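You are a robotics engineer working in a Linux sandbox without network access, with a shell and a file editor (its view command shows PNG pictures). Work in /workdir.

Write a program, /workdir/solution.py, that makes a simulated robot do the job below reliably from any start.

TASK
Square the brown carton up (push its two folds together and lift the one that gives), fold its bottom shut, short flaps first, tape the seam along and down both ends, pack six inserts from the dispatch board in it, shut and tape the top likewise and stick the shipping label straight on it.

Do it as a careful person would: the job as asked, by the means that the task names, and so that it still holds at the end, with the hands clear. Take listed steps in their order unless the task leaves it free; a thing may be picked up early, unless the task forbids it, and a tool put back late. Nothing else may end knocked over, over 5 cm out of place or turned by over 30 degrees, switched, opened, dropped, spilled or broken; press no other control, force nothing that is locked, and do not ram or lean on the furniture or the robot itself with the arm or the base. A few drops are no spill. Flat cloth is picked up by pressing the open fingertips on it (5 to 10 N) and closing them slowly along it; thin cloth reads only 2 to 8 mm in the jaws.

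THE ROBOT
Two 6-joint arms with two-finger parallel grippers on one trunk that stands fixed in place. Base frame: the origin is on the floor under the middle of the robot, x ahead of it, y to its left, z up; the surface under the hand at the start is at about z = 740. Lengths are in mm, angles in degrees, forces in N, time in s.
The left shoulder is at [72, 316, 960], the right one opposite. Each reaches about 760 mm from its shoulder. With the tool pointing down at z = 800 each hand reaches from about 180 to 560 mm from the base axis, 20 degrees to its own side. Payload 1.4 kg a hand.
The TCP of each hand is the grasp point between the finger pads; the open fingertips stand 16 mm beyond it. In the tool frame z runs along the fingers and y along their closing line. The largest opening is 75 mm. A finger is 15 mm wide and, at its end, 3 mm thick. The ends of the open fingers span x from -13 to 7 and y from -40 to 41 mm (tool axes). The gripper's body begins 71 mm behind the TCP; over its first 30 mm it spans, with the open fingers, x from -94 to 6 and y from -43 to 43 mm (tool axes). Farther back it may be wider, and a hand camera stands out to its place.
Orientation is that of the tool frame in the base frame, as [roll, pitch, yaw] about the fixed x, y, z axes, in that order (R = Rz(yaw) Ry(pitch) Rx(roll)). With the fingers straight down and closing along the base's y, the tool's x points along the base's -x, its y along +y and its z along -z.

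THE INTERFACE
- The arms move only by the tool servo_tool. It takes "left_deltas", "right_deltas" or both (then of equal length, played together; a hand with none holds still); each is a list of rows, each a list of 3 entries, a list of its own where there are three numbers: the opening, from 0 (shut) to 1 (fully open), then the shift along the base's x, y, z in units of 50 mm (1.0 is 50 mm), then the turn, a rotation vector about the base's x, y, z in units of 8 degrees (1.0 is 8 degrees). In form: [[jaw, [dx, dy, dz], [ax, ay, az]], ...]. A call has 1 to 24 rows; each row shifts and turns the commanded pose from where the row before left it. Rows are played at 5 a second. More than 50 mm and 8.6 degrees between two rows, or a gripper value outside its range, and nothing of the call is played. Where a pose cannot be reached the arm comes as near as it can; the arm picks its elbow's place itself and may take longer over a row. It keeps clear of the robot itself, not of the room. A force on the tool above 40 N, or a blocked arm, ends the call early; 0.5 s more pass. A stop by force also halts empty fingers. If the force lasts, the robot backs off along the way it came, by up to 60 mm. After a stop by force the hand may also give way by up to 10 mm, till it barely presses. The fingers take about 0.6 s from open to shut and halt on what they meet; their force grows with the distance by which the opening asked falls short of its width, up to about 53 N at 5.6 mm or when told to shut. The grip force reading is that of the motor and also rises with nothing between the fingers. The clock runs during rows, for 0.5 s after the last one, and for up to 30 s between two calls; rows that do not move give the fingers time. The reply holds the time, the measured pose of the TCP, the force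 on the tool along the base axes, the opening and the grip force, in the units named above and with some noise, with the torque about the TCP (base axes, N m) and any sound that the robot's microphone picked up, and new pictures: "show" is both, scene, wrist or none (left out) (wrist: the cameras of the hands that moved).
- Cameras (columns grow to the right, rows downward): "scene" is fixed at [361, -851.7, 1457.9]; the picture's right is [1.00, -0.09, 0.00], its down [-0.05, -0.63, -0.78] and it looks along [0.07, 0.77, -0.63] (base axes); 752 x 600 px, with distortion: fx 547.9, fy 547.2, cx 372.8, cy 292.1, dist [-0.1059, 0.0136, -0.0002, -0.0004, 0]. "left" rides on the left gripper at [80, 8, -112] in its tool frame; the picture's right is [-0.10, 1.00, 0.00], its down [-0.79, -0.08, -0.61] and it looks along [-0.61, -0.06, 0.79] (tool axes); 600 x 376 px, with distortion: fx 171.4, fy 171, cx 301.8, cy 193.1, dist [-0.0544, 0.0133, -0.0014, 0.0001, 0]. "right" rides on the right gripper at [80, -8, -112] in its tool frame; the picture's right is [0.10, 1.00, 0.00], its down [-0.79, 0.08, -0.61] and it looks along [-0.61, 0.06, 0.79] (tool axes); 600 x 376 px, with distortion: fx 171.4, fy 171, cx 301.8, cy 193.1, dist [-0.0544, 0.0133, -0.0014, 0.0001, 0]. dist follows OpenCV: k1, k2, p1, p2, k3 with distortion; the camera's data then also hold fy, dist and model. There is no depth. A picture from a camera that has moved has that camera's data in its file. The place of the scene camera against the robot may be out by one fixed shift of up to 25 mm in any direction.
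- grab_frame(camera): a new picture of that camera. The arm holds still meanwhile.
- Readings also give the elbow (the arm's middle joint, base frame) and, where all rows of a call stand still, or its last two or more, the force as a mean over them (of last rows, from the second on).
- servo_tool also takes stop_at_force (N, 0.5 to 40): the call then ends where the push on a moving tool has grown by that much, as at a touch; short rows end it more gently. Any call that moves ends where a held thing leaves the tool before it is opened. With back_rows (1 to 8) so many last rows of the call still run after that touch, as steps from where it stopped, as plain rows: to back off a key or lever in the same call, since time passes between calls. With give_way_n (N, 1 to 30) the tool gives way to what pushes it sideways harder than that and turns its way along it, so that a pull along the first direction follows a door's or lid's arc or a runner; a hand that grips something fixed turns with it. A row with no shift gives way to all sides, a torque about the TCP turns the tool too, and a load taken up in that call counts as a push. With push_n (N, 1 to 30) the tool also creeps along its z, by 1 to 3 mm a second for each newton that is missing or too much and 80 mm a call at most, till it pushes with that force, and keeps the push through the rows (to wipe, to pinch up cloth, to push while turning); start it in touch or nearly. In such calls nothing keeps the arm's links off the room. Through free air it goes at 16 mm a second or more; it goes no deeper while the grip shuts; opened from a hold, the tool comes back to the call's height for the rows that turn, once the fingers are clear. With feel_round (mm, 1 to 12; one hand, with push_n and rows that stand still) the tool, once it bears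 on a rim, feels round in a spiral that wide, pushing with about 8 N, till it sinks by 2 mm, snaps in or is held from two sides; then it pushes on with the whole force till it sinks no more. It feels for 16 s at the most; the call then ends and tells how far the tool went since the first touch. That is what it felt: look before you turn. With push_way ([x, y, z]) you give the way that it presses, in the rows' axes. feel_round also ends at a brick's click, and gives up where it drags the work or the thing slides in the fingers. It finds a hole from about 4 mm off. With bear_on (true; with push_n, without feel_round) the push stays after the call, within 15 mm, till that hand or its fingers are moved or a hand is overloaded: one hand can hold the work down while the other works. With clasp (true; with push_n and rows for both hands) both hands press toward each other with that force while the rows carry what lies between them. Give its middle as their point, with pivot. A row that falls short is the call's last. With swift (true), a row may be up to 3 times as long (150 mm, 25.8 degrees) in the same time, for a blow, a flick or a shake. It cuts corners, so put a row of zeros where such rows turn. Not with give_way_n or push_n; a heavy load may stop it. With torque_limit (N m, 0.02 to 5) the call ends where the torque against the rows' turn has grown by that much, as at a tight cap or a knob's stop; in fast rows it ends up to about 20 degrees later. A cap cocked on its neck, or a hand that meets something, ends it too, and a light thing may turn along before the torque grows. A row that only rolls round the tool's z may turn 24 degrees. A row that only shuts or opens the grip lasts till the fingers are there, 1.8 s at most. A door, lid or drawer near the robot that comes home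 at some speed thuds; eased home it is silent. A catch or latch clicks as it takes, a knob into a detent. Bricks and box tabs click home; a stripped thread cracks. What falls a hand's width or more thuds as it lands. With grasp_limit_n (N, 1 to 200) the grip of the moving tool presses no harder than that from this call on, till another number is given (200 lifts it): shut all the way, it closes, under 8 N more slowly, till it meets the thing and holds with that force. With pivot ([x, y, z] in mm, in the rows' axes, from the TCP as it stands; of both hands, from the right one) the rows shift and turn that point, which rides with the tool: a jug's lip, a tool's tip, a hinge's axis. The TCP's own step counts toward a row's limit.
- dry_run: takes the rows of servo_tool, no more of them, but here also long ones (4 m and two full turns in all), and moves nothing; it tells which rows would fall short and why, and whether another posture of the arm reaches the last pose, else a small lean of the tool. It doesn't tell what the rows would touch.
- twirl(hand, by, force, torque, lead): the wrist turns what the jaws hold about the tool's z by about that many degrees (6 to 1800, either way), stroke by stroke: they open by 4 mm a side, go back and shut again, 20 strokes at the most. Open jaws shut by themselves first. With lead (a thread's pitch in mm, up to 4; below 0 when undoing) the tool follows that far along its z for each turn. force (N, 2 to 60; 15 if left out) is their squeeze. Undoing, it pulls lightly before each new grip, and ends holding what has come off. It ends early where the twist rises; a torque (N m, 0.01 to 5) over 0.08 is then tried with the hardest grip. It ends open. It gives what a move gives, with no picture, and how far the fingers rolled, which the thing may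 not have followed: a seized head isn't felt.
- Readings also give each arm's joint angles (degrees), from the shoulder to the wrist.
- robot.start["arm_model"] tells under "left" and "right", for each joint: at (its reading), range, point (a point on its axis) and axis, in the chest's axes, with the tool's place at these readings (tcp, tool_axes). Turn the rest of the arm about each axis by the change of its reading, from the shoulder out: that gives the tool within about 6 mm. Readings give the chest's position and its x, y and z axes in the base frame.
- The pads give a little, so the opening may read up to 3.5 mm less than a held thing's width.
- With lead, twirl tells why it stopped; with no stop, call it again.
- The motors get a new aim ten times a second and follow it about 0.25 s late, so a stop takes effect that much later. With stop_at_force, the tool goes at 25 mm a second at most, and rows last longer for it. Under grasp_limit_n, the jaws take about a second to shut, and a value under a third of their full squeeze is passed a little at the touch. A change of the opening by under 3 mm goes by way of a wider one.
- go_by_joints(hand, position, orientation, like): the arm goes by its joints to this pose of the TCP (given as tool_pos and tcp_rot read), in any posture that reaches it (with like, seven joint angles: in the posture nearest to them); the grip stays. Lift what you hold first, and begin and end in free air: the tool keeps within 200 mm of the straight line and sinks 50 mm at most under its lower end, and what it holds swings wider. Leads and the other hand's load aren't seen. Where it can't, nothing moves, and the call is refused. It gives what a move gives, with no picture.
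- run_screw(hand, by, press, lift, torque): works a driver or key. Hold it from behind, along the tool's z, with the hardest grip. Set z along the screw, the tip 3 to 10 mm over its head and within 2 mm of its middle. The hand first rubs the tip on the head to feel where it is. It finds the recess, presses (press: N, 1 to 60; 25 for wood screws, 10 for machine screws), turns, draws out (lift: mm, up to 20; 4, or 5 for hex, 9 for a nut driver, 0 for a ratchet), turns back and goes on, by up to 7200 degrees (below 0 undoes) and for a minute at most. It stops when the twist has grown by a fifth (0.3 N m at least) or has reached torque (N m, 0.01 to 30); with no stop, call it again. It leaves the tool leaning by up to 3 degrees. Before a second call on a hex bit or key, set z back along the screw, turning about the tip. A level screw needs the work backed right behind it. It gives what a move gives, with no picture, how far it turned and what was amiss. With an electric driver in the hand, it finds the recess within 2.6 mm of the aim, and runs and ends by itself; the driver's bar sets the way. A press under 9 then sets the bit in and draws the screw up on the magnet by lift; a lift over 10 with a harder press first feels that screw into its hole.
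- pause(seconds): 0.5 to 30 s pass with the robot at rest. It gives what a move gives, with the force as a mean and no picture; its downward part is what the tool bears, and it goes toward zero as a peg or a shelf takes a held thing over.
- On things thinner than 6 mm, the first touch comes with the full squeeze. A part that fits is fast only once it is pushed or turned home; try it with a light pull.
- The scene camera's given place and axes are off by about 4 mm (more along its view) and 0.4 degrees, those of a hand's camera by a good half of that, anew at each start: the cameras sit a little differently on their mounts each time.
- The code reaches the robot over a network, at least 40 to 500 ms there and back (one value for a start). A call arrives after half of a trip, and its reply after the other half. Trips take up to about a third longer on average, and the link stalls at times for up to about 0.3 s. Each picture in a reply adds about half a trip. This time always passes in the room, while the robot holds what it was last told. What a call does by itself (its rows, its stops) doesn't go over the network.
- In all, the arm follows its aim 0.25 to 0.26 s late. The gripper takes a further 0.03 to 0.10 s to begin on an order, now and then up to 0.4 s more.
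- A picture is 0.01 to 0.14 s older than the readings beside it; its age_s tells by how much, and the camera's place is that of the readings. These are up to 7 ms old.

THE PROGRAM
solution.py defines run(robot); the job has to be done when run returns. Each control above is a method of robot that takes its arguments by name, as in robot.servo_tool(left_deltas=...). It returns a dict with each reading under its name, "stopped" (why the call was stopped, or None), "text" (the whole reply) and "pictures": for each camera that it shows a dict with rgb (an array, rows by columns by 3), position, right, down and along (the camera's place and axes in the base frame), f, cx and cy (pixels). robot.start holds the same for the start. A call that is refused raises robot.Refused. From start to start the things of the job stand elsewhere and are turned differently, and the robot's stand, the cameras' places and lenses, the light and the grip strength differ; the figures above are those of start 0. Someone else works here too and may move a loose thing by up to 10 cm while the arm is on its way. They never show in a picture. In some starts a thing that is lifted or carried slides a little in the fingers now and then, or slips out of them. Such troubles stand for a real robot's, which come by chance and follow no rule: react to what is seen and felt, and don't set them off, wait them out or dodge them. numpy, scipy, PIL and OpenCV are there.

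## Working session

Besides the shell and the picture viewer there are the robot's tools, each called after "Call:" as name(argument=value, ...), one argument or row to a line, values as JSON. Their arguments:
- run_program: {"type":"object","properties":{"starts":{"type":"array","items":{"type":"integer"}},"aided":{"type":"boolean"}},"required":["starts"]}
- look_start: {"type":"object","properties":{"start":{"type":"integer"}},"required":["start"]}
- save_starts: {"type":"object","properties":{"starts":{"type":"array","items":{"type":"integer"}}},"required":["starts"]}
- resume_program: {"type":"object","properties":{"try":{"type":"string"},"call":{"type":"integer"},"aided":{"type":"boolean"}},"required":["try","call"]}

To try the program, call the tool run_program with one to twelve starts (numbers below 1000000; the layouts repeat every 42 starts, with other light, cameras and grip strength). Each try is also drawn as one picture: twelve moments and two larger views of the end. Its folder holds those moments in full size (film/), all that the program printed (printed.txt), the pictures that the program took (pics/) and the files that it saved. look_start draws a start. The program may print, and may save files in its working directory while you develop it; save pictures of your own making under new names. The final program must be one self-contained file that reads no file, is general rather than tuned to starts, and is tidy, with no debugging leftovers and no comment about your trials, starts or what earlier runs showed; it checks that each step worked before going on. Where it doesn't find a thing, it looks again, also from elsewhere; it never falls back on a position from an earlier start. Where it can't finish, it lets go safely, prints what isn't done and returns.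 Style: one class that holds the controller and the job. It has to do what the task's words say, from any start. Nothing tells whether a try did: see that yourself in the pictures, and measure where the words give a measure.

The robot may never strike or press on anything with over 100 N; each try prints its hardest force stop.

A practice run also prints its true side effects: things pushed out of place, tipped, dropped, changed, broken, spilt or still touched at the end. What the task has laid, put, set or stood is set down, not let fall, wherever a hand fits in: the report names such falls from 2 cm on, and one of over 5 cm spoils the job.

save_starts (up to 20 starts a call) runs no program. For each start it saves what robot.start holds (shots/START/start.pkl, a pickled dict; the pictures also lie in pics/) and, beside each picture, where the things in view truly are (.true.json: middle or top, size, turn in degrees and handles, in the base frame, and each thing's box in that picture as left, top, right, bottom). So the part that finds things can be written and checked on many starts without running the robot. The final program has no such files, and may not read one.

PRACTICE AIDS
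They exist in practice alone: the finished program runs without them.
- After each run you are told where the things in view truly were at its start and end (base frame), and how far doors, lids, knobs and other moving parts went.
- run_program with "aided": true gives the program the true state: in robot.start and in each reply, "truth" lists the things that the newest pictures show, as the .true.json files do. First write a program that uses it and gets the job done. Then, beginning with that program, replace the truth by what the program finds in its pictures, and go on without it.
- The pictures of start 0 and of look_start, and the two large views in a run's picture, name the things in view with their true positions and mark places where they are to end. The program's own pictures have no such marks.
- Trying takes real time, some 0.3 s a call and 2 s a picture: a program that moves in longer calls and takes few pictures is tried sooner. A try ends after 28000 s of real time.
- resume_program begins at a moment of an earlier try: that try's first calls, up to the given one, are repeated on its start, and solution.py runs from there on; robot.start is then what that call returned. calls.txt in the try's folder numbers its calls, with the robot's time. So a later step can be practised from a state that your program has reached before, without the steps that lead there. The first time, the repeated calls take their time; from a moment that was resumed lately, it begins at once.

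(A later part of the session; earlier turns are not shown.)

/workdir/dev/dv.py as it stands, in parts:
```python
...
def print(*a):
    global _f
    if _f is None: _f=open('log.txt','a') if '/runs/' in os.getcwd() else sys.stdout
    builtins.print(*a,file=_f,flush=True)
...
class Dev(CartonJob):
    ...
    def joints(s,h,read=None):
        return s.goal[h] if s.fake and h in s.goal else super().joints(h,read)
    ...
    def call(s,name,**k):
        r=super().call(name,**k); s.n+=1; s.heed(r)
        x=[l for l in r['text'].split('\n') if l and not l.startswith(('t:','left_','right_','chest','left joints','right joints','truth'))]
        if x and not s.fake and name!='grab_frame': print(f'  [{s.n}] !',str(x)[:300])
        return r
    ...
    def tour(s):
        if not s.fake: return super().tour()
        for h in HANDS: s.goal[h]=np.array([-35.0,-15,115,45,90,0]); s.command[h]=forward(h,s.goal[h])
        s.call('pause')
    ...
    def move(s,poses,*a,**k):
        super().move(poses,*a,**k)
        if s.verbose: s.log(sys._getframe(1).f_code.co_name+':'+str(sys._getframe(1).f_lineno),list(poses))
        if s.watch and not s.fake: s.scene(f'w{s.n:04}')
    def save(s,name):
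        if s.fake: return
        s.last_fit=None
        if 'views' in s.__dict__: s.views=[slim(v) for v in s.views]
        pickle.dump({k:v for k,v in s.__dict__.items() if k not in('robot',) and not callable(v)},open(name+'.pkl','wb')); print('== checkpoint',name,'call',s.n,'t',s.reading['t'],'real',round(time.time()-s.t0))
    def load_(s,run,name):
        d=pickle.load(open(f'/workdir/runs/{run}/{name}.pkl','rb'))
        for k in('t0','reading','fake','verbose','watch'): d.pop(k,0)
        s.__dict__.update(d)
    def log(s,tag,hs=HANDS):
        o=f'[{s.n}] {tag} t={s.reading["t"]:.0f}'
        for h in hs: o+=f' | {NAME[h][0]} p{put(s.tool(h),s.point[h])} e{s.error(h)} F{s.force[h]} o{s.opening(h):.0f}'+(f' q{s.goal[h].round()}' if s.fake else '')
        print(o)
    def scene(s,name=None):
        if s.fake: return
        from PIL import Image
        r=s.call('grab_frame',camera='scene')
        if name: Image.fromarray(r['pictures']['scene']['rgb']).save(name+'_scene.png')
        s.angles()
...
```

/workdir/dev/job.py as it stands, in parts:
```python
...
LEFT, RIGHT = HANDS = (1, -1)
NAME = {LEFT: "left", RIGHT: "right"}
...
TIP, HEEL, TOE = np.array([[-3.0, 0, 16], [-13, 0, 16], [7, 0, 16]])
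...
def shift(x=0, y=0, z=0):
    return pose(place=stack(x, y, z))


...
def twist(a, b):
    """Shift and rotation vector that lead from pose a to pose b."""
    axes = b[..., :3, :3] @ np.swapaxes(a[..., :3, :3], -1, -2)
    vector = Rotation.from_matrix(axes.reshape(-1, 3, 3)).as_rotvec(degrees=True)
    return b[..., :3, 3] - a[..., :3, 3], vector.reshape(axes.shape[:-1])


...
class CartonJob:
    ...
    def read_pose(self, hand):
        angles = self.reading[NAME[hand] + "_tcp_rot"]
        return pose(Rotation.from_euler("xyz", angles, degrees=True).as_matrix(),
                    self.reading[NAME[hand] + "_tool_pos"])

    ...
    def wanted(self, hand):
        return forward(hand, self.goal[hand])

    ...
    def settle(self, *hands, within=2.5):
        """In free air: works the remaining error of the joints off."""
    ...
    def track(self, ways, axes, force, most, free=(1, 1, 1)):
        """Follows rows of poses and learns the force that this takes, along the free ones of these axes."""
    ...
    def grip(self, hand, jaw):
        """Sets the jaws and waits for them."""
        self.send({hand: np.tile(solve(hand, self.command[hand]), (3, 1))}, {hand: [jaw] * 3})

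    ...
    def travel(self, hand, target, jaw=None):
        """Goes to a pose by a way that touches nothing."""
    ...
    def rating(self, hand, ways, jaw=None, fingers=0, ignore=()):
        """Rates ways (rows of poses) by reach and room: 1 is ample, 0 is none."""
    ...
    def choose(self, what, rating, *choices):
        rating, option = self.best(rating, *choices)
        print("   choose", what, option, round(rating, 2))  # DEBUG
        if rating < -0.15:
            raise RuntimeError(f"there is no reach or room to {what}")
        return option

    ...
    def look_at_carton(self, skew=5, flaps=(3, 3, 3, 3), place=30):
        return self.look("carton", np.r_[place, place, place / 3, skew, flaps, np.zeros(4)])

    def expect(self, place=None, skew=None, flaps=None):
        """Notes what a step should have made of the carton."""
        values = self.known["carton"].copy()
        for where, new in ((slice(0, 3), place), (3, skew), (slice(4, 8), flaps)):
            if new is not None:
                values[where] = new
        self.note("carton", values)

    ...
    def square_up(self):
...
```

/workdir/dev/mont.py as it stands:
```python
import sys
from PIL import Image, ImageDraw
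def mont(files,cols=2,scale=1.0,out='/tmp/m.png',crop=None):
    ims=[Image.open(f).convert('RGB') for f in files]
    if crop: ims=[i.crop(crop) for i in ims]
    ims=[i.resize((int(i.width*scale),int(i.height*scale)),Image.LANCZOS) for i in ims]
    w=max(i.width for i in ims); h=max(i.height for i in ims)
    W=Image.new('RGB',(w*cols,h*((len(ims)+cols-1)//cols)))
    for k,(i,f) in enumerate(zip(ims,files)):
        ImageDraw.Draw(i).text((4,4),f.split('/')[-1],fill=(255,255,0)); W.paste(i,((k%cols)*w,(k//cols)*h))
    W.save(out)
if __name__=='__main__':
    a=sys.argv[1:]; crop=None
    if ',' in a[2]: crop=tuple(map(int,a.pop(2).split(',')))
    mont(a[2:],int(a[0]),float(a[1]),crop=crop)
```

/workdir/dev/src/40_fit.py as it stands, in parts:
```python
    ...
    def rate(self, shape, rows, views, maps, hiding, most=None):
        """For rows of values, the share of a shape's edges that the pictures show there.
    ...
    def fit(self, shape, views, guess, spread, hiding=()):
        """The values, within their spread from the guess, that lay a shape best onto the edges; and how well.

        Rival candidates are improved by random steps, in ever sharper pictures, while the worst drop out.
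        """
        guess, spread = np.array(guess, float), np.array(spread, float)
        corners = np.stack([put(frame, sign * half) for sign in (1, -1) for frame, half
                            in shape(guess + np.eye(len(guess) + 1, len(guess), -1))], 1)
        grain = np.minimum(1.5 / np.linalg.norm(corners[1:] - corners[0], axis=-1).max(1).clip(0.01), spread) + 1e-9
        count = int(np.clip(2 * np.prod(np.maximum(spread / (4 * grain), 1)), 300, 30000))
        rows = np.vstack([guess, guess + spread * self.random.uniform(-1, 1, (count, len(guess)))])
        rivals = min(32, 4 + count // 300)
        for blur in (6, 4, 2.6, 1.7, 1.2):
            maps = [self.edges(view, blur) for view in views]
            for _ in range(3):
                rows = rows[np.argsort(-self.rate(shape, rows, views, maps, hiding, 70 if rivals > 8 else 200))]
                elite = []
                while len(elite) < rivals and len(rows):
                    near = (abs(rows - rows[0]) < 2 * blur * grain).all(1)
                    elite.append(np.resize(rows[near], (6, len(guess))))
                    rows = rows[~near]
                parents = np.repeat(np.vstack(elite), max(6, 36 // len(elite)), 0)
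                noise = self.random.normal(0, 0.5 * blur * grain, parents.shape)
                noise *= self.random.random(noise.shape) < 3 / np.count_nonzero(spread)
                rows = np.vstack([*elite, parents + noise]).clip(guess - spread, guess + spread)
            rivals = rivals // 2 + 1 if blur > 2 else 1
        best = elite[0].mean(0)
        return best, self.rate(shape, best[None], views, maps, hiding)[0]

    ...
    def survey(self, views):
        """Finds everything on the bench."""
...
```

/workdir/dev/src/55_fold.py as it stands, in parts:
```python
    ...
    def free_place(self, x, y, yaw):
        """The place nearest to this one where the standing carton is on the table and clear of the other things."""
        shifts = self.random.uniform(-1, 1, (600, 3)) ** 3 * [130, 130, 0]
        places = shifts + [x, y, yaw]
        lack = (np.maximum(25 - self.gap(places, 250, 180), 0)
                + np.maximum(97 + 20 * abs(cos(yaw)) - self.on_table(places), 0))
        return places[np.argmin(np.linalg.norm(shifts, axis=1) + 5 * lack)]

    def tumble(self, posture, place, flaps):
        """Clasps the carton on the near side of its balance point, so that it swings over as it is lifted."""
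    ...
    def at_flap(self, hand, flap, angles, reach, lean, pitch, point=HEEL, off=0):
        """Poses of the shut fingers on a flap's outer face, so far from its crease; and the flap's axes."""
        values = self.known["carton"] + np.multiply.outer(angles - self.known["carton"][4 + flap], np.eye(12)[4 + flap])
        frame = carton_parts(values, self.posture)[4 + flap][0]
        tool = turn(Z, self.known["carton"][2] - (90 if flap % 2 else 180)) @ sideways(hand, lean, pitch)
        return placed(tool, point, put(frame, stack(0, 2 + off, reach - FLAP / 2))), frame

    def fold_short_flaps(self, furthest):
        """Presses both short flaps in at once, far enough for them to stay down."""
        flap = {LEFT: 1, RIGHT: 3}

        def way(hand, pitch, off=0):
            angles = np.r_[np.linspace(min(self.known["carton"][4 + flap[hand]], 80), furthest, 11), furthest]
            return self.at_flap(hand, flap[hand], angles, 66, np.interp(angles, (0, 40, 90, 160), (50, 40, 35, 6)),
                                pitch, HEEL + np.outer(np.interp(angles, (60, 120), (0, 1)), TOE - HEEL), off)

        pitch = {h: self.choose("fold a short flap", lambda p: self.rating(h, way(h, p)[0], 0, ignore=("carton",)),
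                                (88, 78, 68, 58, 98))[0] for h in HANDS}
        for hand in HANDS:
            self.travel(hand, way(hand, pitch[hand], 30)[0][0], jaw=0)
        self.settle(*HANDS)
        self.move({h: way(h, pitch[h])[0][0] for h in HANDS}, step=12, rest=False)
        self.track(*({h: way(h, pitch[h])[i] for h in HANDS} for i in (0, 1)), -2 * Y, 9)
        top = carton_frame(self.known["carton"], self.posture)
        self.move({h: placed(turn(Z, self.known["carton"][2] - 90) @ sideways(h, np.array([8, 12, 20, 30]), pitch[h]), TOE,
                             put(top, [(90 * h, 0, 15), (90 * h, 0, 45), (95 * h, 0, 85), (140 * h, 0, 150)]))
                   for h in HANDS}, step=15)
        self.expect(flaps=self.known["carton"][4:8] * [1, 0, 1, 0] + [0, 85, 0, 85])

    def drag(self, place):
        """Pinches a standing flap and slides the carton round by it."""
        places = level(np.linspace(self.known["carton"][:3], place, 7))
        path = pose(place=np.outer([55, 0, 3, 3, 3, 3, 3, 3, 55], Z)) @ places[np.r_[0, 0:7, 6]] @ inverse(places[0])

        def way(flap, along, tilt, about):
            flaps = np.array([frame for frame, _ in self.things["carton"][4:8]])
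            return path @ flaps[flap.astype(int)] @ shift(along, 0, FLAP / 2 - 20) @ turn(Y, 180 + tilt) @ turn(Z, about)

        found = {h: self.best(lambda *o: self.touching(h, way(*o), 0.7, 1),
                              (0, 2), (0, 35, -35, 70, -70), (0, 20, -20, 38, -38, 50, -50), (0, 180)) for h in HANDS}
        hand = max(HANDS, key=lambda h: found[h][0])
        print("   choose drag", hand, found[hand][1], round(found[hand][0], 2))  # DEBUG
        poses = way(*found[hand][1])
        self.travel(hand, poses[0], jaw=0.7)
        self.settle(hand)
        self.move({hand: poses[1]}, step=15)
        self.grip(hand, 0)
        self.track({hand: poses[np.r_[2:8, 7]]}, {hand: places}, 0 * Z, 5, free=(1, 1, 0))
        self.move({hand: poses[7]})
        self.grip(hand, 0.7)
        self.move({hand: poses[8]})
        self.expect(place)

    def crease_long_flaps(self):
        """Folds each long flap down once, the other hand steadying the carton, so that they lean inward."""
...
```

View /tmp/m.png

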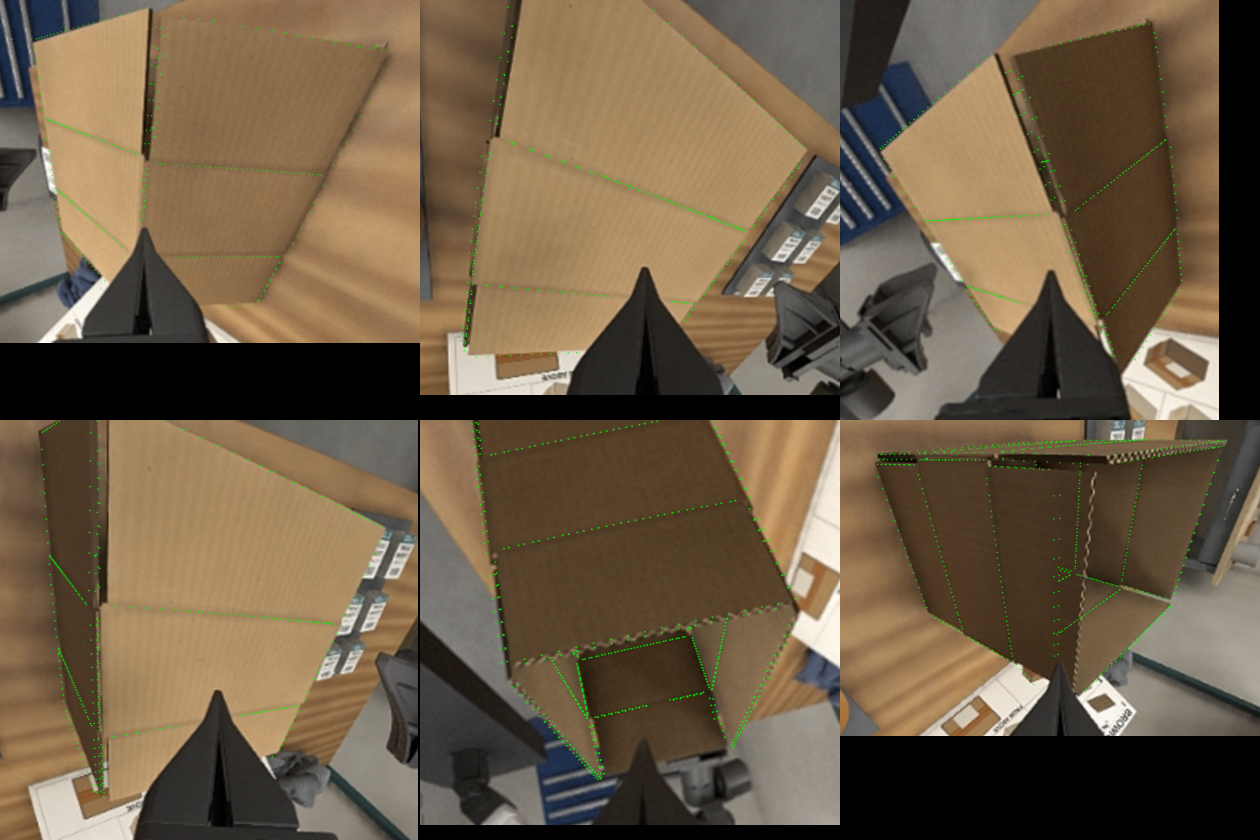

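```bash
cd /workdir; python3 - <<'E'
p='dev/src/55_fold.py'; s=open(p).read()
a=s.index('    def fold_short_flaps('); b=s.index('    def drag(')
s=s[:a]+'''    def fold_short_flaps(self, furthest):
        """Presses both short flaps in at once, far enough for them to stay down."""
        flap = {LEFT: 1, RIGHT: 3}

        def way(hand, pitch, off=0):
            angles = np.r_[np.linspace(min(self.known["carton"][4 + flap[hand]], 80), furthest, 11), furthest]
            lean = np.interp(angles, (0, 40, 90, 120, 140, 160), (50, 42, 38, 33, 24, 11))
            return self.at_flap(hand, flap[hand], angles, 66, lean, pitch,
                                HEEL + np.outer(np.interp(angles, (60, 120), (0, 1)), TOE - HEEL), off)

        pitch = {h: self.choose("fold a short flap", lambda p: self.rating(h, way(h, p)[0], 0, ignore=("carton",)),
                                (88, 78, 68, 58, 98))[0] for h in HANDS}
        for hand in HANDS:
            self.travel(hand, way(hand, pitch[hand], 30)[0][0], jaw=0)
        self.settle(*HANDS)
        self.move({h: way(h, pitch[h])[0][0] for h in HANDS}, step=12, rest=False)
        self.track(*({h: way(h, pitch[h])[i] for h in HANDS} for i in (0, 1)), -2 * Y, 9)
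        self.move({h: way(h, pitch[h])[0][[9, 8, 7, 6, 4, 2]] for h in HANDS}, step=15)
        self.expect(flaps=self.known["carton"][4:8] * [1, 0, 1, 0] + [0, 85, 0, 85])

'''+s[b:]
open(p,'w').write(s)
p='dev/src/40_fit.py'; s=open(p).read()
s=s.replace('''                rows = rows[np.argsort(-self.rate(shape, rows, views, maps, hiding, 70 if rivals > 8 else 200))]
''','''                scores = self.rate(shape, rows, views, maps, hiding, 70 if rivals > 8 else 200)
                rows = rows[np.argsort(0.006 * (((rows - guess) / (spread + 1e-9)) ** 2).sum(1) - scores)]
''')
open(p,'w').write(s)
E
cat > solution.py <<'E'
import sys; sys.path.insert(0,'/workdir/dev')
from dv import *
@guarded
def run(c):
    if c.fake: c.tour(); c.survey(0); c.square_up(); c.tumble("on flaps",c.free_place(410,-40,90),np.zeros(8))
    else: c.load_('040_start21','stood'); c.expect(flaps=[0]*4)
    if not c.fake:
        for h in HANDS:
            print('read-cmd',twist(c.command[h],c.read_pose(h))); M=shift(z=10)@c.read_pose(h)
            c.call('go_by_joints',hand=NAME[h],position=M[:3,3].tolist(),orientation=Rotation.from_matrix(M[:3,:3]).as_euler('xyz',degrees=True).tolist()); c.command[h]=M
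            print(c.reading['t'],'read-cmd',twist(c.command[h],c.read_pose(h))); c.grip(h,0); print('read-cmd',twist(c.command[h],c.read_pose(h)))
            c.goal[h]=c.joints(h); c.move({h:shift(z=10)@c.wanted(h)}); c.log('up',[h]); c.move({h:shift(z=-20)@c.wanted(h)}); c.log('down',[h])
    c.fold_short_flaps(160); c.log('short'); c.scene('c'); c.look_at_carton(flaps=[5,40,5,40]); c.save('short')
    c.verbose=c.watch=not c.fake
    c.drag(c.free_place(435,-52,155)); c.scene('d'); c.look_at_carton(flaps=[5,10,5,10]); c.save('turned')
    c.crease_long_flaps(); c.scene('e'); c.look_at_carton(flaps=[30,10,30,10]); c.save('creased')
E
bash dev/fake 21 | tail -3
```

```text
   choose fold a long flap [45. 55.] 0.99
   choose fold a long flap [58. 55.] 1.03
   look carton [435. -52. 155.  90.  45.  85.  45.  85.   0.   0.   0.   0.] 0.6
```

Call:
resume_program(
  try="040_start21",
  call=146,
  aided=true,
)

```text
start 21: the program ran to its end; ended at 518 s after 116 calls; force stops 0; side effects: none; picture: runs/041_start21/film.png
truly, at the start (base frame, mm): insert middle [332.0, 259.0, 765.0], turned 91.0 degrees; brown carton inside top [428.0, 14.0, 828.0], turned -116.0 degrees; insert middle [532.0, 349.0, 765.0], turned 90.0 degrees; insert middle [433.0, 263.0, 765.0], turned 92.0 degrees; insert middle [535.0, 267.0, 765.0], turned 93.0 degrees; insert middle [328.0, 341.0, 765.0], turned 93.0 degrees; insert middle [430.0, 345.0, 765.0], turned 94.0 degrees; shipping label middle [495.0, -529.0, 823.0], turned -91.0 degrees; brown carton back bottom flap middle [308.0, -117.0, 752.0], turned to 0.0 degrees (shut 90.0, open 0.0); brown carton front bottom flap middle [383.0, 36.0, 742.0], turned to 0.0 degrees (shut 90.0, open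 0.0); brown carton right bottom flap middle [296.0, -150.0, 745.0], turned to -0.0 degrees (shut 90.0, open 0.0); brown carton left bottom flap middle [402.0, 65.0, 749.0], turned to 0.0 degrees (shut 90.0, open 0.0); brown carton back wall middle [393.0, -158.0, 752.0], turned to 178.0 degrees (shut 90.0, open 0.0); dispatch board middle [436.0, 304.0, 744.0], turned 92.0 degrees; brown carton right wall middle [377.0, -190.0, 745.0], turned to 2.0 degrees (shut 90.0, open 0.0); brown carton left wall middle [483.0, 26.0, 749.0], turned to 2.0 degrees (shut 90.0, open 0.0)
truly, at the end (base frame, mm): brown carton middle [426.0, -126.0, 876.0], turned -25.0 degrees; insert middle [332.0, 259.0, 765.0], turned 91.0 degrees; insert middle [433.0, 263.0, 765.0], turned 92.0 degrees; insert middle [535.0, 267.0, 765.0], turned 93.0 degrees; insert middle [328.0, 341.0, 765.0], turned 93.0 degrees; insert middle [430.0, 345.0, 765.0], turned 94.0 degrees; shipping label middle [495.0, -529.0, 823.0], turned -91.0 degrees; brown carton front bottom flap middle [440.0, -96.0, 955.0], turned to 50.4 degrees (shut 90.0, open 0.0); brown carton left bottom flap middle [394.0, -17.0, 923.0], turned to 90.0 degrees (shut 90.0, open 0.0); brown carton back bottom flap middle [492.0, -1.0, 955.0], turned to 50.3 degrees (shut 90.0, open 0.0); brown carton left wall middle [356.0, 3.0, 876.0], turned to 87.7 degrees (shut 90.0, open 0.0); brown carton back wall middle [506.0, 29.0, 876.0], turned to 92.3 degrees (shut 90.0, open 0.0); brown carton right bottom flap middle [538.0, -81.0, 923.0], turned to 90.5 degrees (shut 90.0, open 0.0); brown carton front top flap middle [426.0, -126.0, 783.0], turned to 0.3 degrees (shut 90.0, open 0.0); brown carton right wall middle [576.0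, -100.0, 876.0], turned to 87.7 degrees (shut 90.0, open 0.0); brown carton left top flap middle [356.0, 3.0, 787.0], turned to 1.0 degrees (shut 90.0, open 0.0)
truly, parts that move: brown carton back bottom flap turns from 90 (shut) to 0 (open) degrees: 0 at the start, -1.7 to 90.3 on the way, 50.3 at the end; brown carton front bottom flap turns from 90 (shut) to 0 (open) degrees: 0 at the start, -1.9 to 90.3 on the way, 50.4 at the end; brown carton right bottom flap turns from 90 (shut) to 0 (open) degrees: -0 at the start, -0 to 164.7 on the way, 90.5 at the end; brown carton left bottom flap turns from 90 (shut) to 0 (open) degrees: 0 at the start, 0 to 162.8 on the way, 90 at the end; brown carton back wall turns from 90 (shut) to 0 (open) degrees: 178 at the start, 45 to 178 on the way, 92.3 at the end; brown carton right wall turns from 90 (shut) to 0 (open) degrees: 2 at the start, 2 to 135 on the way, 87.7 at the end; brown carton left wall turns from 90 (shut) to 0 (open) degrees: 2 at the start, 2 to 135 on the way, 87.7 at the end; brown carton right top flap turns from 90 (shut) to 0 (open) degrees: 0.1 at the start, 0 to 0.1 on the way, 0 at the end
```

```bash
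cd /workdir; bash dev/lg 230 | sed 's/[blr]W=..//g; s/o0//g; s/tilt 90//g; s/ [a-z]T=[-0-9]*//g; s/  */ /g'
```

```text
# 041_start21
read-cmd (array([1.4, -2.1, -5.6]), array([0.3, 1.1, -0.4]))
349.9 read-cmd (array([0.6, 0 , 2.1]), array([-0.5, -1.1, 0]))
read-cmd (array([-1.1, 0.8, 1.2]), array([-0.3, -0.6, 0]))
[149] up t=353 | l p[369.4 88.5 1101] e[-0.3 0 1.1] 
[150] down t=354 | l p[369.4 89.5 1077] e[-0.2 -1 5] 
read-cmd (array([0.4, 2.9, -2.2]), array([0.8, 0.1, 0.5]))
355.4 read-cmd (array([-0.2, 0.7, -3.7]), array([-0 , -0 , 0.1]))
read-cmd (array([-1.3, 0.7, -3.7]), array([0 , 0.2, 0.1]))
[153] up t=358 | r p[401.2 -217.5 1045] e[-0.6 0.2 2.8] 
[154] down t=360 | r p[402.5 -217.7 1030] e[-1.8 0.4 -2.2] 
 choose fold a short flap [88] 1.05
 choose fold a short flap [88] 1.03
[171] short t=391 | l p[390.7 53.8 968.3] e[-1.3 1.7 5.9] | r p[397.5 -136.4 973.5] e[-0.6 -0.2 0.6] = [393.4 -39.8 876 91.3] lB=90 rB=91 
 look carton [394 -42.2 90.6 88.7 0.1 90.6 0.5 92 0 0 0 0] 0.49 = [393.4 -39.8 876 91.3] lB=90 rB=91 
== checkpoint short call 176 t 396.1 real 83
 choose drag 1 [0 35 50 180] 1.06
[181] drag:1156 t=407 | l p[307.9 -21 987.2] e[-0.9 0.7 -1.2] o53 = [393.4 -39.8 876 91.3] lB=90 rB=91 
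[184] track:433 t=411 | l p[307.9 -40.3 989.4] e[3.3 1.7 -0.4] o2 = [396 -43.7 877 101] lB=90 rB=91 tilt 91
[186] track:433 t=413 | l p[314.1 -56.7 989.2] e[4.5 -0.2 -0.1] o2 = [401.9 -41.5 878 112.2] lB=90 rB=91 
[188] track:433 t=416 | l p[328.7 -74.5 988.5] e[0.4 -0.5 0.5] o2 = [412 -42.8 877 123.3] lB=90 rB=91 
[190] track:433 t=418 | l p[345 -90.2 989.2] e[-2.2 -1.8 -0.2] o2 = [421 -43 878 133.9] lB=90 rB=91 tilt 91
[192] track:433 t=420 | l p[361 -105.7 988.9] e[-2 -1.8 0.2] o2 = [428 -44.8 877 144.2] lB=90 rB=91 tilt 91
[194] track:433 t=422 | l p[378.9 -119.9 988.6] e[-1.3 -1.2 0.4] o2 = [433.6 -46.7 877 154.7] lB=90 rB=91 tilt 91
[196] track:433 t=424 | l p[378.9 -118.6 988.7] e[-1.2 -2.4 0.3] o2 = [433.1 -46.7 877 154.8] lB=90 rB=91 tilt 91
[198] drag:1159 t=426 | l p[378.9 -118.8 989.2] e[-1.2 -2.3 -0.2] o2 = [433.1 -47.2 877.5 155] lB=90 rB=91 tilt 91
[201] drag:1161 t=431 | l p[374.2 -95.4 1010.9] e[3.4 -25.6 30.1] o52 = [432.1 -47.7 876 155.2] lB=90 rB=91 = [432.1 -47.7 876 155.2] lB=90 rB=91 
 look carton [437.3 -49.5 155.4 88.2 -1.3 89.6 -0.2 92.1 0 0 0 0] 0.5 = [432.1 -47.7 876 155.2] lB=90 rB=91 
== checkpoint turned call 207 t 438.1 real 176
 choose fold a long flap [58 55] 1.02
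 choose fold a long flap [58 55] 1.03
[213] crease_long_flaps:1183 t=457 | l p[482.4 33.6 975.7] e[0.7 0.3 7.3] | r p[394.1 -134 900.3] e[5.3 -2.4 2.7] = [432.6 -47.7 876 -207.1] lB=90 rB=91 
[215] track:433 t=459 | l p[481.9 30.6 975.2] e[1.2 3.2 7.8] | r p[397.8 -132.6 903.5] e[1.7 -3.8 -0.5] = [432.6 -47.7 876 -207.1] lB=90 rB=91 
[217] track:433 t=461 | l p[476.9 23 976.7] e[0.1 -2.6 5.2] | r p[398.3 -132.3 904.3] e[1.1 -4.1 -1.2] = [431.7 -50.2 877 -206.9] bB=3 lB=90 rB=91 tilt 89
[219] track:433 t=463 | l p[479.9 13.9 980] e[-8.9 -6.2 -2.9] | r p[400.1 -135.2 903.8] e[-0.6 -1.1 -0.8] = [434.8 -53.1 879 -207.8] bB=7 lB=90 rB=91 tilt 88
[221] track:433 t=465 | l p[480.4 7.9 978.1] e[-14.6 -11.5 -9] | r p[401.5 -137.9 903.9] e[-2.1 1.6 -0.8] = [435.8 -56.1 878 -207.8] bB=11 lB=90 rB=91 tilt 89
[223] track:433 t=468 | l p[476 -3.1 971.2] e[-14.5 -9.8 -12.8] | r p[401.8 -138.3 903.7] e[-2.3 1.9 -0.7] = [435.9 -57.1 876 -207.8] bB=26 lB=90 rB=91 
[225] track:433 t=470 | l p[468.1 -19.1 959.2] e[-9.6 -0.4 -13.8] | r p[401.9 -138.4 903.8] e[-2.4 2 -0.8] = [435.9 -57.1 876 -207.8] bB=50 lB=90 rB=91 
[227] track:433 t=472 | l p[462.5 -27.4 942.7] e[-5.7 4.4 -11.6] | r p[401.9 -138.3 903.9] e[-2.5 2 -0.9] = [435.8 -56.6 876 -207.6] bB=85 lB=90 rB=91 
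[229] track:433 t=474 | l p[451.6 -36.7 931.3] e[4.9 13.5 -15.1] | r p[401.7 -137 904] e[-2.3 0.6 -0.9] = [435.8 -56.1 876 -207.8] bB=90 lB=90 rB=91 
[231] crease_long_flaps:1185 t=478 | l p[478.9 23.1 984.7] e[-1.2 -1 0.8] | r p[387.2 -155.4 903.3] e[1.8 -3.7 -0.3] = [436.8 -56.1 876 -207.8] bB=50 lB=90 rB=91 
[238] crease_long_flaps:1183 t=490 | l p[480.9 34.5 895.1] e[2.2 -0.9 8] | r p[398.7 -135.2 982.6] e[0.2 -2.4 0.4] = [436.8 -56.1 876 154.5] bB=50 lB=90 rB=91 
[240] track:433 t=491 | l p[480.4 29.9 895] e[2.7 3.8 8.1] | r p[400.5 -134.4 984.5] e[-1.6 -3.2 -1.5] = [437.3 -55.1 877 154.4] bB=50 lB=90 rB=91 
[242] track:433 t=494 | l p[480.6 31 895.6] e[2.5 2.6 7.5] | r p[406 -122.3 985.9] e[-0.9 -1.7 -3.8] = [440.6 -49 877 154.5] bB=50 fB=4 lB=90 rB=91 
[244] track:433 t=496 | l p[483.7 36.4 895.4] e[-0.6 -2.7 7.6] | r p[416.3 -115.6 984.5] e[-5.3 4.6 -7] = [447 -44.3 876 156.3] bB=50 fB=9 lB=90 rB=91 
[246] track:433 t=498 | l p[486.6 40.4 895.5] e[-3.5 -6.8 7.6] | r p[423.5 -106.3 983.3] e[-7.3 6.9 -13.8] = [449.9 -40.7 876 156.5] bB=50 fB=15 lB=90 rB=91 
[248] track:433 t=500 | l p[487.2 41.1 895.3] e[-4.1 -7.4 7.8] | r p[431 -90.5 977.3] e[-10.6 0.6 -18.5] = [450.4 -40.7 876 156.6] bB=50 fB=31 lB=90 rB=91 
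[250] track:433 t=502 | l p[487.2 40.9 895.6] e[-4.1 -7.3 7.4] | r p[435.8 -79.4 969] e[-12.3 -3.7 -23.3] = [450.4 -40.7 876 156.6] bB=50 fB=45 lB=90 rB=91 
[252] track:433 t=504 | l p[480.7 29.5 905.7] e[2.4 4.1 -2.6] | r p[432.9 -80.2 938.6] e[-7.8 0.8 -7.4] = [444.7 -51.9 878 156.6] bB=50 fB=90 lB=90 rB=91 tilt 89
[254] track:433 t=506 | l p[479.9 29.2 906.4] e[3.2 4.4 -3.3] | r p[434.9 -77.9 931.3] e[-9.7 -1.2 -15.1] = [444.7 -52.9 876.5 156.6] bB=50 fB=90 lB=90 rB=91 tilt 89
[256] crease_long_flaps:1185 t=510 | r p[408 -124.1 994.5] e[-3.8 -1.5 -8.9] | l p[492.1 51 912.2] e[1.4 5.4 -9.1] = [451.9 -38.7 876 156.5] bB=50 fB=50 lB=90 rB=90 = [451.9 -38.7 876 156.5] bB=50 b
 look carton [452.9 -40.5 156.2 88.6 52.7 89.5 53.2 99.1 0 0 0 0] 0.55 = [451.9 -38.7 876 156.5] bB=50 fB=50 lB=90 rB=90 
== checkpoint creased call 262 t 517.5 real 335
```

```bash
cd /workdir/runs; for r in 028 029 030; do echo "## $r"; sed -n '4,6p' ${r}_start0/solution.py | cut -c1-120 | grep load; grep -n "mv(\|c.go(left" ${r}_start0/solution.py | grep -v "def " | cut -c1-260; sed 's/  */ /g; s/\[ /[/g; s/ \]/]/g; s/\. / /g; s/\.\]/]/g; s/F \[[^]]*\]//' ${r}_start0/log.txt | cut -c1-130; done; python3 ../dev/mont.py 3 1.2 220,100,560,400 030_start0/{a,b}_scene.png 031_start0/{c,d,e,f}_scene.png
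```

```text
## 028
    c=Ctl(robot); c.load('025_start0','on')
18:        mv(-85,al)
19:        if mv(-35,al,look=True): break
22:        mv(-50,al,6)
23:        if not mv(10,al,6): break
27:        mv(20,al)
28:        if mv(60,al,look=True): break
30:    mv(40,60,6); mv(40,130,6)
33:        mv(-40,35,f)
34:        if mv(0,35,f): break
(-85, 72, 7) roller [-78.6 -0.1 939.3] alpha 74.0 gz [0.2 57 -0.3]  [] 
(-35, 72, 7) roller [-41.6 -1.6 938.8] alpha 70.7 gz [-1 57 0.1]  ['heard: rip'] (86, -27.0, 89.6, 90.3)
(-50, 100, 6) roller [-55.7 -9.5 945.4] alpha 96.3 gz [-0.6 57 -1.7]  ['heard: rip'] 
(10, 100, 6) roller [-7.1 -7.4 946] alpha 96.3 gz [-0.9 57 -2.2]  ['heard: rip'] 
(-50, 108, 6) roller [-39.5 -1.7 947.2] alpha 107.1 gz [-0.9 57 -0.8]  ['heard: rip'] 
(10, 108, 6) roller [4.8 0.5 947.8] alpha 106.5 gz [-1.2 57 -1.5]  [] 
lift roller [29.6 -2.8 955.1] alpha 4.7 gz [-1.1 57 1.5]  [] 
(20, 3, 7) roller [28.2 3.7 924.5] alpha 5.3 gz [-0 57 2.3]  ['heard: snap, rip'] 
(60, 3, 7) roller [63.8 7.8 924.7] alpha 4.0 gz [-0.4 56.9 2.9]  ['heard: rip'] (80, -26.0, 90.2, 90.3)
(40, 60, 6) roller [35.7 4.2 936.4] alpha 58.2 gz [0.1 57 0.6]  ['heard: rip, rip'] 
(40, 130, 6) roller [45.1 -6.6 951.2] alpha 129.6 gz [1 57 -0.8]  ['heard: rip, rip'] 
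lift roller [-18.4 1 946.8] alpha 39.2 gz [-2.1 56.9 2.9]  ['heard: rip, snap'] 
(-40, 35, 0) roller [-29.9 2.5 936.7] alpha 36.4 gz [-0.7 57 1.4]  [] 
(0, 35, 0) roller [6.5 -2.4 937.5] alpha 35.0 gz [-1.3 57 1.7]  [] 
(-40, 35, 2) roller [-30.9 8 934.1] alpha 36.0 gz [0.3 57 1.2]  [] 
(0, 35, 2) roller [6.9 -3 934.9] alpha 35.7 gz [-1.2 57 1.4]  [] 
(-40, 35, 4) roller [-30.1 9.2 932.5] alpha 36.2 gz [0.4 57 1.3]  [] 
(0, 35, 4) roller [7.8 -2.9 933.7] alpha 35.7 gz [-1.4 57 1.7]  [] 
(-40, 35, 6) roller [-28.2 8.6 930.6] alpha 36.3 gz [0.1 57 1.6]  ['heard: rip'] 
(0, 35, 6) roller [5.5 -0 931.6] alpha 35.4 gz [-1.3 56.9 2.2]  ['heard: rip'] 
lift roller [7.8 -0.4 991.3] alpha 40.1 gz [-0.2 57 0.6]  [] 
 backB=90 backW=90 frontB=90 leftB=90 leftW=90 ([401.0, -131.0, 876.0], -25.0, 90) [438.0, -52.0, 921.0] [('blue tape gun', [363.0
lift roller [66.1 -4.1 1048.2] alpha 39.8 gz [-1.6 57 -0.2]  ['heard: snap'] 
 backB=90 backW=90 frontB=90 leftB=90 leftW=90 ([401.0, -131.0, 876.0], -25.0, 90) [438.0, -52.0, 921.0] [('blue tape gun', [311.0
## 029
    c=Ctl(robot); c.load('022_start0','start'); fake=isinstance(robot,Fake)
8:    c.go(left=bias('left',hold(45,929),[(A([-30,0,0]),-Z*12)]),step=10,hold=2); c.log('held',['left'])
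17:    for i in range(2): mv(-150,880,92,free=(1,1,1))
18:    mv(-134.5,880,92,(4,0),(0,1,1)); mv(-134.5,880,92,(5,0),(0,1,1))
19:    for z in (900,920): mv(-134.5,z,92,(4,1),(0,1,1))
21:    mv(-133,938,88,(3,0),(0,1,1)); mv(-122,944,82,(2,-2),(0,1,0)); off[2]=0
22:    for s,al in ((-100,78),(-75,75),(-50,75)): mv(s,941,al,(2,-6),(.5,1,0))
24:    c.go(left=[hold(45,950),hold(20,950,-58,52),bias('left',hold(-10,929,-58,52),[(TIP,-Z*12)])],step=15,hold=2); c.log('held',['left'])
25:    for s,al in ((-15,70),(20,62),(55,55),(90,50),(112,46)): mv(s,941,al,(2,-6),(.5,1,0))
27:    mv(131,938,45,(0,-4),(0,1,0)); mv(134.5,920,45,(-4,-1),(0,1,1)); mv(134.5,900,45,(-5,-1),(0,1,1)); mv(134.5,880,45,(-5,-1),(0,1,1))
29:    mv(134.5,880,35,(-5,0),(0,1,1)); mv(134.5,880,27,(-5,0),(0,1,1))
31:    mv(160,890,40,(0,0),(0,0,0)); mv(190,950,50,(0,0),(0,0,0)); mv(190,1000,60,(0,0),(0,0,0)); c.keep('f','scene','left')
[25] held t=329.2 | l p[380.5 -64.3 942.3] e[5.3 -23.8 48.8] a9.5 F[-4.6 2.1 7.8] o0.0 
(-150, 880, 92) true [-144.3 12.4 870.8] 91 off [0 0 0]  [] 88 84.4 78.5 [0 -0]
(-150, 880, 92) true [-156.6 9.4 886.2] 89 off [-4 -9.4 6.4]  [] 88 84.5 78.5 [0 -0]
(-134.5, 880, 92) true [-132.8 5.6 860.5] 93 off [0.6 -16.6 2.1]  [] 87 84.9 78.6 [0 -0]
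(-134.5, 880, 92) true [-133.8 3.3 866] 92 off [0.6 -21.2 15.7]  [] 87 85.2 78.7 [0.9 0.4]
(-134.5, 900, 92) true [-134.2 -2.3 906.4] 92 off [0.6 -24.2 25.5]  [] 88 85.3 78.7 [0.9 0.4]
(-134.5, 920, 92) true [-131.1 -3.8 931.7] 92 off [0.6 -23.3 21.1]  [] 88 85.4 78.7 [0.9 0.4]
(-133, 938, 88) true [-125.9 -4.7 935.7] 90 off [0.6 -21.4 12.9]  [] 88 85.6 78.7 [0.9 0.4]
(-122, 944, 82) true [-127.8 5.2 934.5] 82 off [0.6 -18.8 14.5]  [] 87 85.8 78.7 [0.9 0.4]
(-100, 941, 78) true [-128.6 4 933.7] 74 off [0.6 -23.1 0]  [] 88 85.9 78.8 [0.9 0.4]
(-75, 941, 75) true [-127.6 5.4 933.7] 67 off [10.6 -26.6 0]  [] 88 86.6 79.0 [2.2 -0.1]
(-50, 941, 75) true [-126.1 12.3 935.6] 63 off [29 -31.1 0]  [] 88 90.3 79.8 [15.2 -1.8]
[52] held t=352.7 | l p[371.5 -59.1 939.8] e[-98.9 -80.2 54.1] a4.6 F[-3.4 1.4 10.2] o0.0 ['left hand out of reach, approached as 
(-15, 941, 70) true [-125 13.3 935.6] 63 off [55.7 -40.5 0]  [] 88 90.3 79.8 [15.2 -1.8]
(20, 941, 62) true [-125.9 12.9 935.6] 63 off [94.2 -50.5 0]  [] 88 90.3 79.8 [16.1 -1.3]
(55, 941, 55) true [-126.4 14.3 935.7] 63 off [145.3 -60.3 0]  [] 88 90.3 79.8 [16.1 -1.3]
(90, 941, 50) true [-126.4 14.3 935.7] 63 off [208.8 -71 0]  [] 88 90.3 79.8 [16.1 -1.3]
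(112, 941, 46) true [-126.4 14.3 935.7] 63 off [284.5 -81.7 0]  [] 88 90.3 79.8 [16.1 -1.3]
== checkpoint corner call 64 t 358.9 real 80
(131, 938, 45) true [-126.7 11.4 935.8] 63 off [367.9 -92.5 0]  [] 88 90.3 79.8 [16.1 -1.3]
(134.5, 920, 45) true [-126.8 13.2 935.3] 61 off [367.9 -101.2 0]  [] 87 90.3 79.8 [16.1 -1.3]
(134.5, 900, 45) true [-128.3 13 934.5] 61 off [367.9 -111.1 -10.7]  [] 86 90.3 79.8 [16.1 -1.3]
(134.5, 880, 45) true [-128.3 13 934.5] 61 off [367.9 -120.9 -34.9]  [] 86 90.3 79.8 [16.1 -1.3]
(134.5, 880, 35) true [-129.5 9.7 934.6] 61 off [367.9 -130.7 -73]  [] 86 90.3 79.8 [16.1 -1.3]
(134.5, 880, 27) true [-128.4 9.7 933.4] 61 off [367.9 -138.2 -111.2]  [] 86 90.3 79.8 [16.1 -1.3]
(160, 890, 40) true [-127.4 7.9 934.8] 63 off [367.9 -145.7 -148.6]  [] 87 90.3 79.8 [16.1 -1.3]
(190, 950, 50) true [-126.9 13.8 934.5] 63 off [367.9 -145.7 -148.6]  [] 87 90.3 79.8 [16.1 -1.3]
(190, 1000, 60) true [-39.1 2.4 952.1] 89 off [367.9 -145.7 -148.6]  [] 84 90.3 82.6 [21.8 -4.2]
## 030
18:    mv(-60,1000,70,look=False); mv(-165,980,92,look=False)
19:    c.via(left=[hold(20,970,-55,48)]); c.go(left=bias('left',hold(20,929,-55,48),[(TIP,-Z*12)]),step=15,hold=2); c.log('held',['left'])
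21:    mv(-150,880,92,free=(0,1,1))
23:        mv(-134.5,880,al,(5,0),(0,1,1)); mv(-134.5,905,al,(5,1),(0,1,1)); c.keep(f'a{al}','scene')
25:    mv(-134.5,925,92,(4,1),(0,1,1))
26:    mv(-140,960,88,look=False); off[2]=0; mv(-110,958,80,look=False)
27:    mv(-108,941,78,(0,-6)); mv(-80,941,75,(1,-6))
29:    for s,al in ((-15,70),(20,62),(55,55),(90,50),(112,46)): mv(s,941,al,(1,-6))
31:    mv(148,950,45,look=False); mv(148,915,45,look=False); mv(134.5,910,45,(-5,0),(0,1,1)); mv(134.5,885,45,(-5,-1),(0,1,1))
33:    mv(134.5,910,35,(-5,0),(0,1,1)); mv(134.5,885,27,(-5,0),(0,1,1))
35:    mv(160,890,40,(0,0),(0,0,0)); mv(190,950,50,(0,0),(0,0,0)); mv(190,1000,60,(0,0),(0,0,0)); c.keep('f','scene','left')
[5] held t=414.6 | l p[441.6 19 943.2] e[1.5 -10.3 55.6] a8.2 F[3.3 1.6 12.6] o0.0 
(-150, 880, 92) true [-159.6 -0.4 898] 91 off [5 -12 5]  [] 88 [0.6 5.8]
(-134.5, 880, 92) true [-136.5 -2.8 898.4] 92 off [5 -12.5 -3]  ['heard: rip'] 88 [1.1 7.1]
(-134.5, 905, 92) true [-136.2 -1 905.2] 91 off [5 -11.2 -11]  [] 88 [1.1 7.1]
(-134.5, 880, 102) true [-136.6 -4.2 901.7] 98 off [5 -11.2 -11.1]  ['heard: rip'] 88 [1.1 7.1]
(-134.5, 905, 102) true [-134.3 -5.8 922.7] 99 off [5 -9 -19.1]  ['heard: rip'] 89 [2 7.6]
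(-134.5, 925, 92) true [-134.1 -4.9 930.3] 91 off [5 -5.6 -27.1]  [] 90 [2 7.6]
(-108, 941, 78) true [-99.7 16.1 941.9] 81 off [5 -2.8 0]  ['heard: rip'] 87 [2 7.6]
(-80, 941, 75) true [-60 5.9 942] 79 off [5 -10.8 0]  ['heard: rip'] 87 [2 7.6]
(-15, 941, 70) true [3.4 -2.2 941.5] 73 off [5 -15.6 0]  ['heard: rip'] 87 [2 7.6]
(20, 941, 62) true [36.7 -5.5 941.4] 64 off [5 -14.8 0]  [] 87 [2 7.6]
(55, 941, 55) true [69.3 -4.7 940.3] 56 off [5 -11.7 0]  ['heard: snap'] 87 [2 7.6]
(90, 941, 50) true [101.1 -4.9 940.2] 50 off [5 -9 0]  [] 87 [2 7.6]
(112, 941, 46) true [124.5 -3.4 939] 46 off [5 -6.3 0]  [] 88 [2 7.6]
== checkpoint corner call 39 t 446.0 real 112
(134.5, 910, 45) true [92.9 6.2 970.4] 35 off [5 -4.7 0]  [] 94 [2 7.6]
(134.5, 885, 45) true [87.2 7.2 942.3] 34 off [5 -9.7 -8]  [] 94 [2 7.6]
(134.5, 910, 35) true [89.9 -0.3 960.5] 25 off [5 -15.4 -16]  [] 95 [2 7.6]
(134.5, 885, 27) true [91.4 -1.1 939.8] 16 off [5 -15.9 -24]  [] 96 [2 7.6]
(160, 890, 40) true [141.7 -23 911.6] 34 off [5 -15.8 -32]  [] 97 [2 7.6]
(190, 950, 50) true [173.6 -26.5 956.5] 44 off [5 -15.8 -32]  [] 95 [2 7.6]
(190, 1000, 60) true [177.6 -28.8 1004] 53 off [5 -15.8 -32]  [] 94 [2 7.6]Traceback (most recent call last):
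  File "/workdir/runs/../dev/mont.py", line 15, in <module>
    mont(a[2:],int(a[0]),float(a[1]),crop=crop)
    ~~~~^^^^^^^^^^^^^^^^^^^^^^^^^^^^^^^^^^^^^^^
  File "/workdir/runs/../dev/mont.py", line 4, in mont
    ims=[Image.open(f).convert('RGB') for f in files]
         ~~~~~~~~~~^^^
    fp = builtins.open(filename, "rb")
FileNotFoundError: [Errno 2] No such file or directory: '030_start0/a_scene.png'
```

View /tmp/m.png

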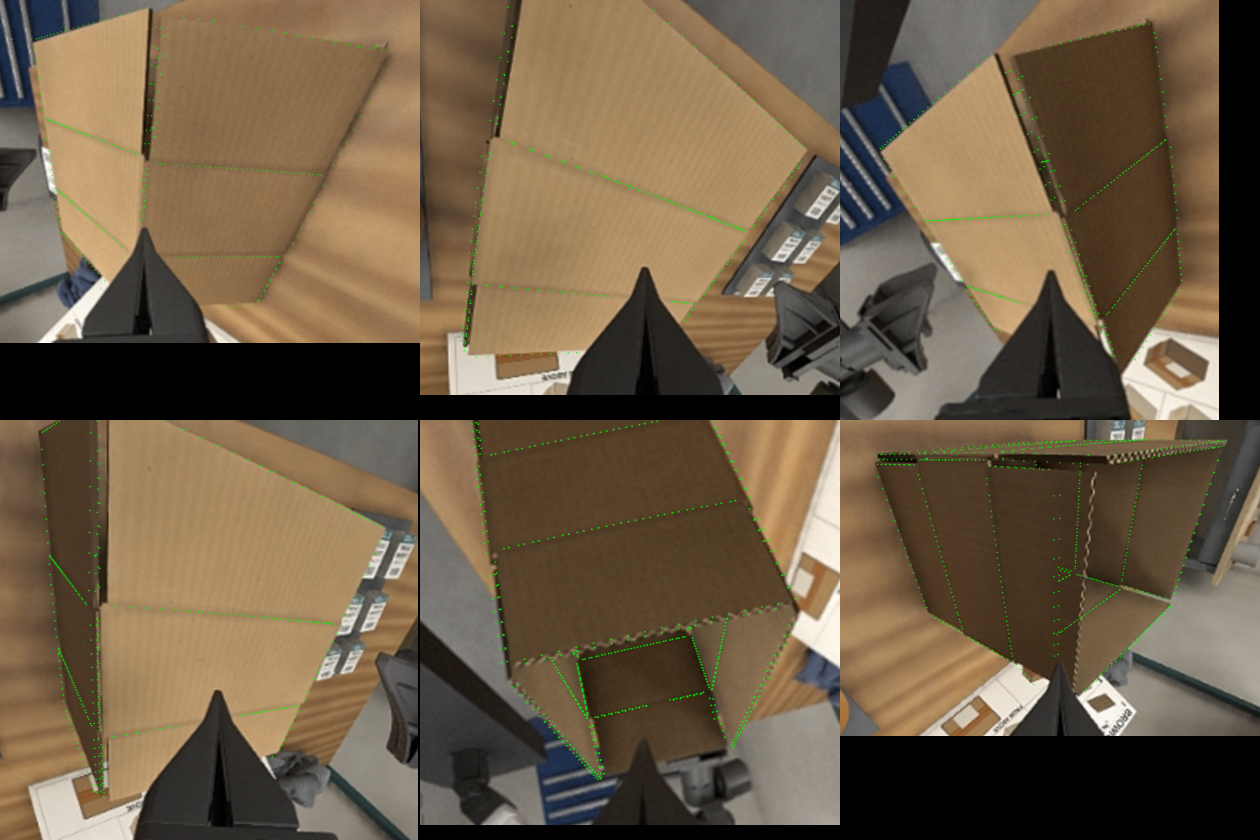

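```bash
cd /workdir/runs; ls 03[01]_start0/*.png | tr '\n' ' '; python3 ../dev/mont.py 3 1.2 220,100,560,400 030_start0/{a92,c}_scene.png 031_start0/{c,d,e,f}_scene.png
```

```text
030_start0/a102_scene.png 030_start0/a92_scene.png 030_start0/b_left.png 030_start0/b_scene.png 030_start0/c_left.png 030_start0/c_scene.png 030_start0/d_left.png 030_start0/d_scene.png 030_start0/e_left.png 030_start0/e_scene.png 030_start0/f_left.png 030_start0/f_scene.png 030_start0/film.png 031_start0/c_scene.png 031_start0/d_scene.png 031_start0/e_scene.png 031_start0/f_left.png 031_start0/f_scene.png 031_start0/film.png 
```

View /tmp/m.png

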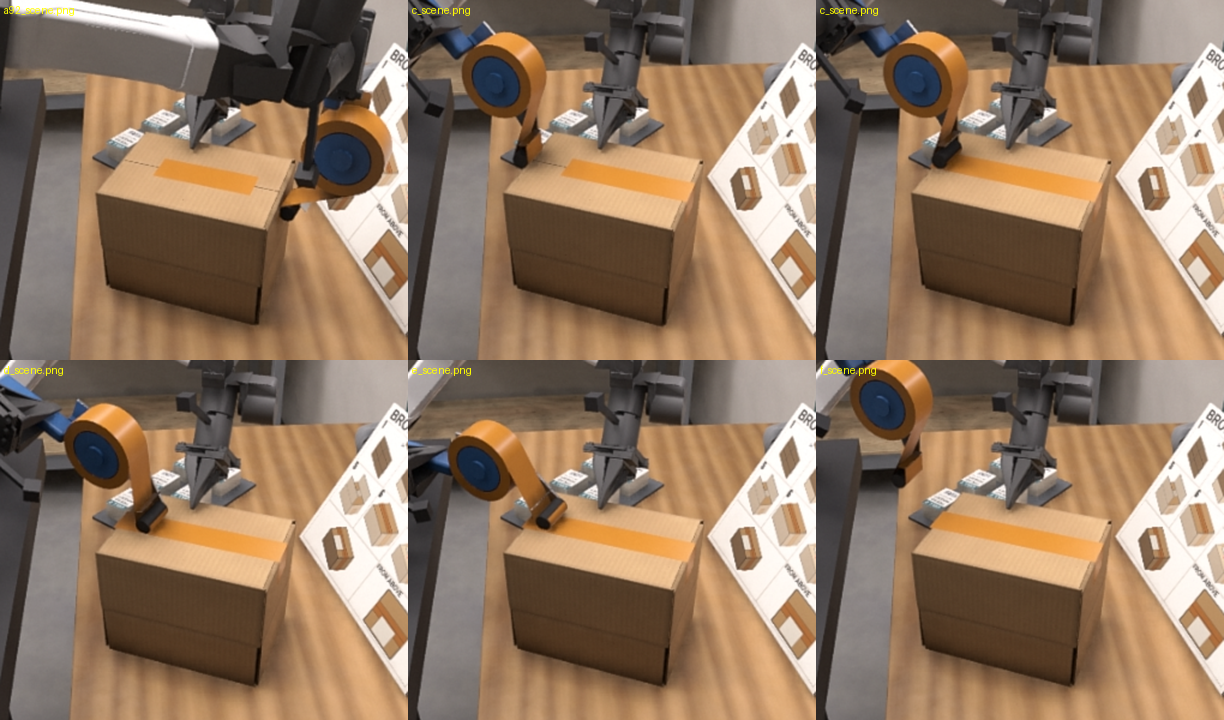

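```bash
cd /workdir/runs; python3 ../dev/mont.py 2 1.0 022_start0/d_right.png 030_start0/c_left.png 019_start0/e_right.png 030_start0/b_left.png
```

```text
(no output)
```

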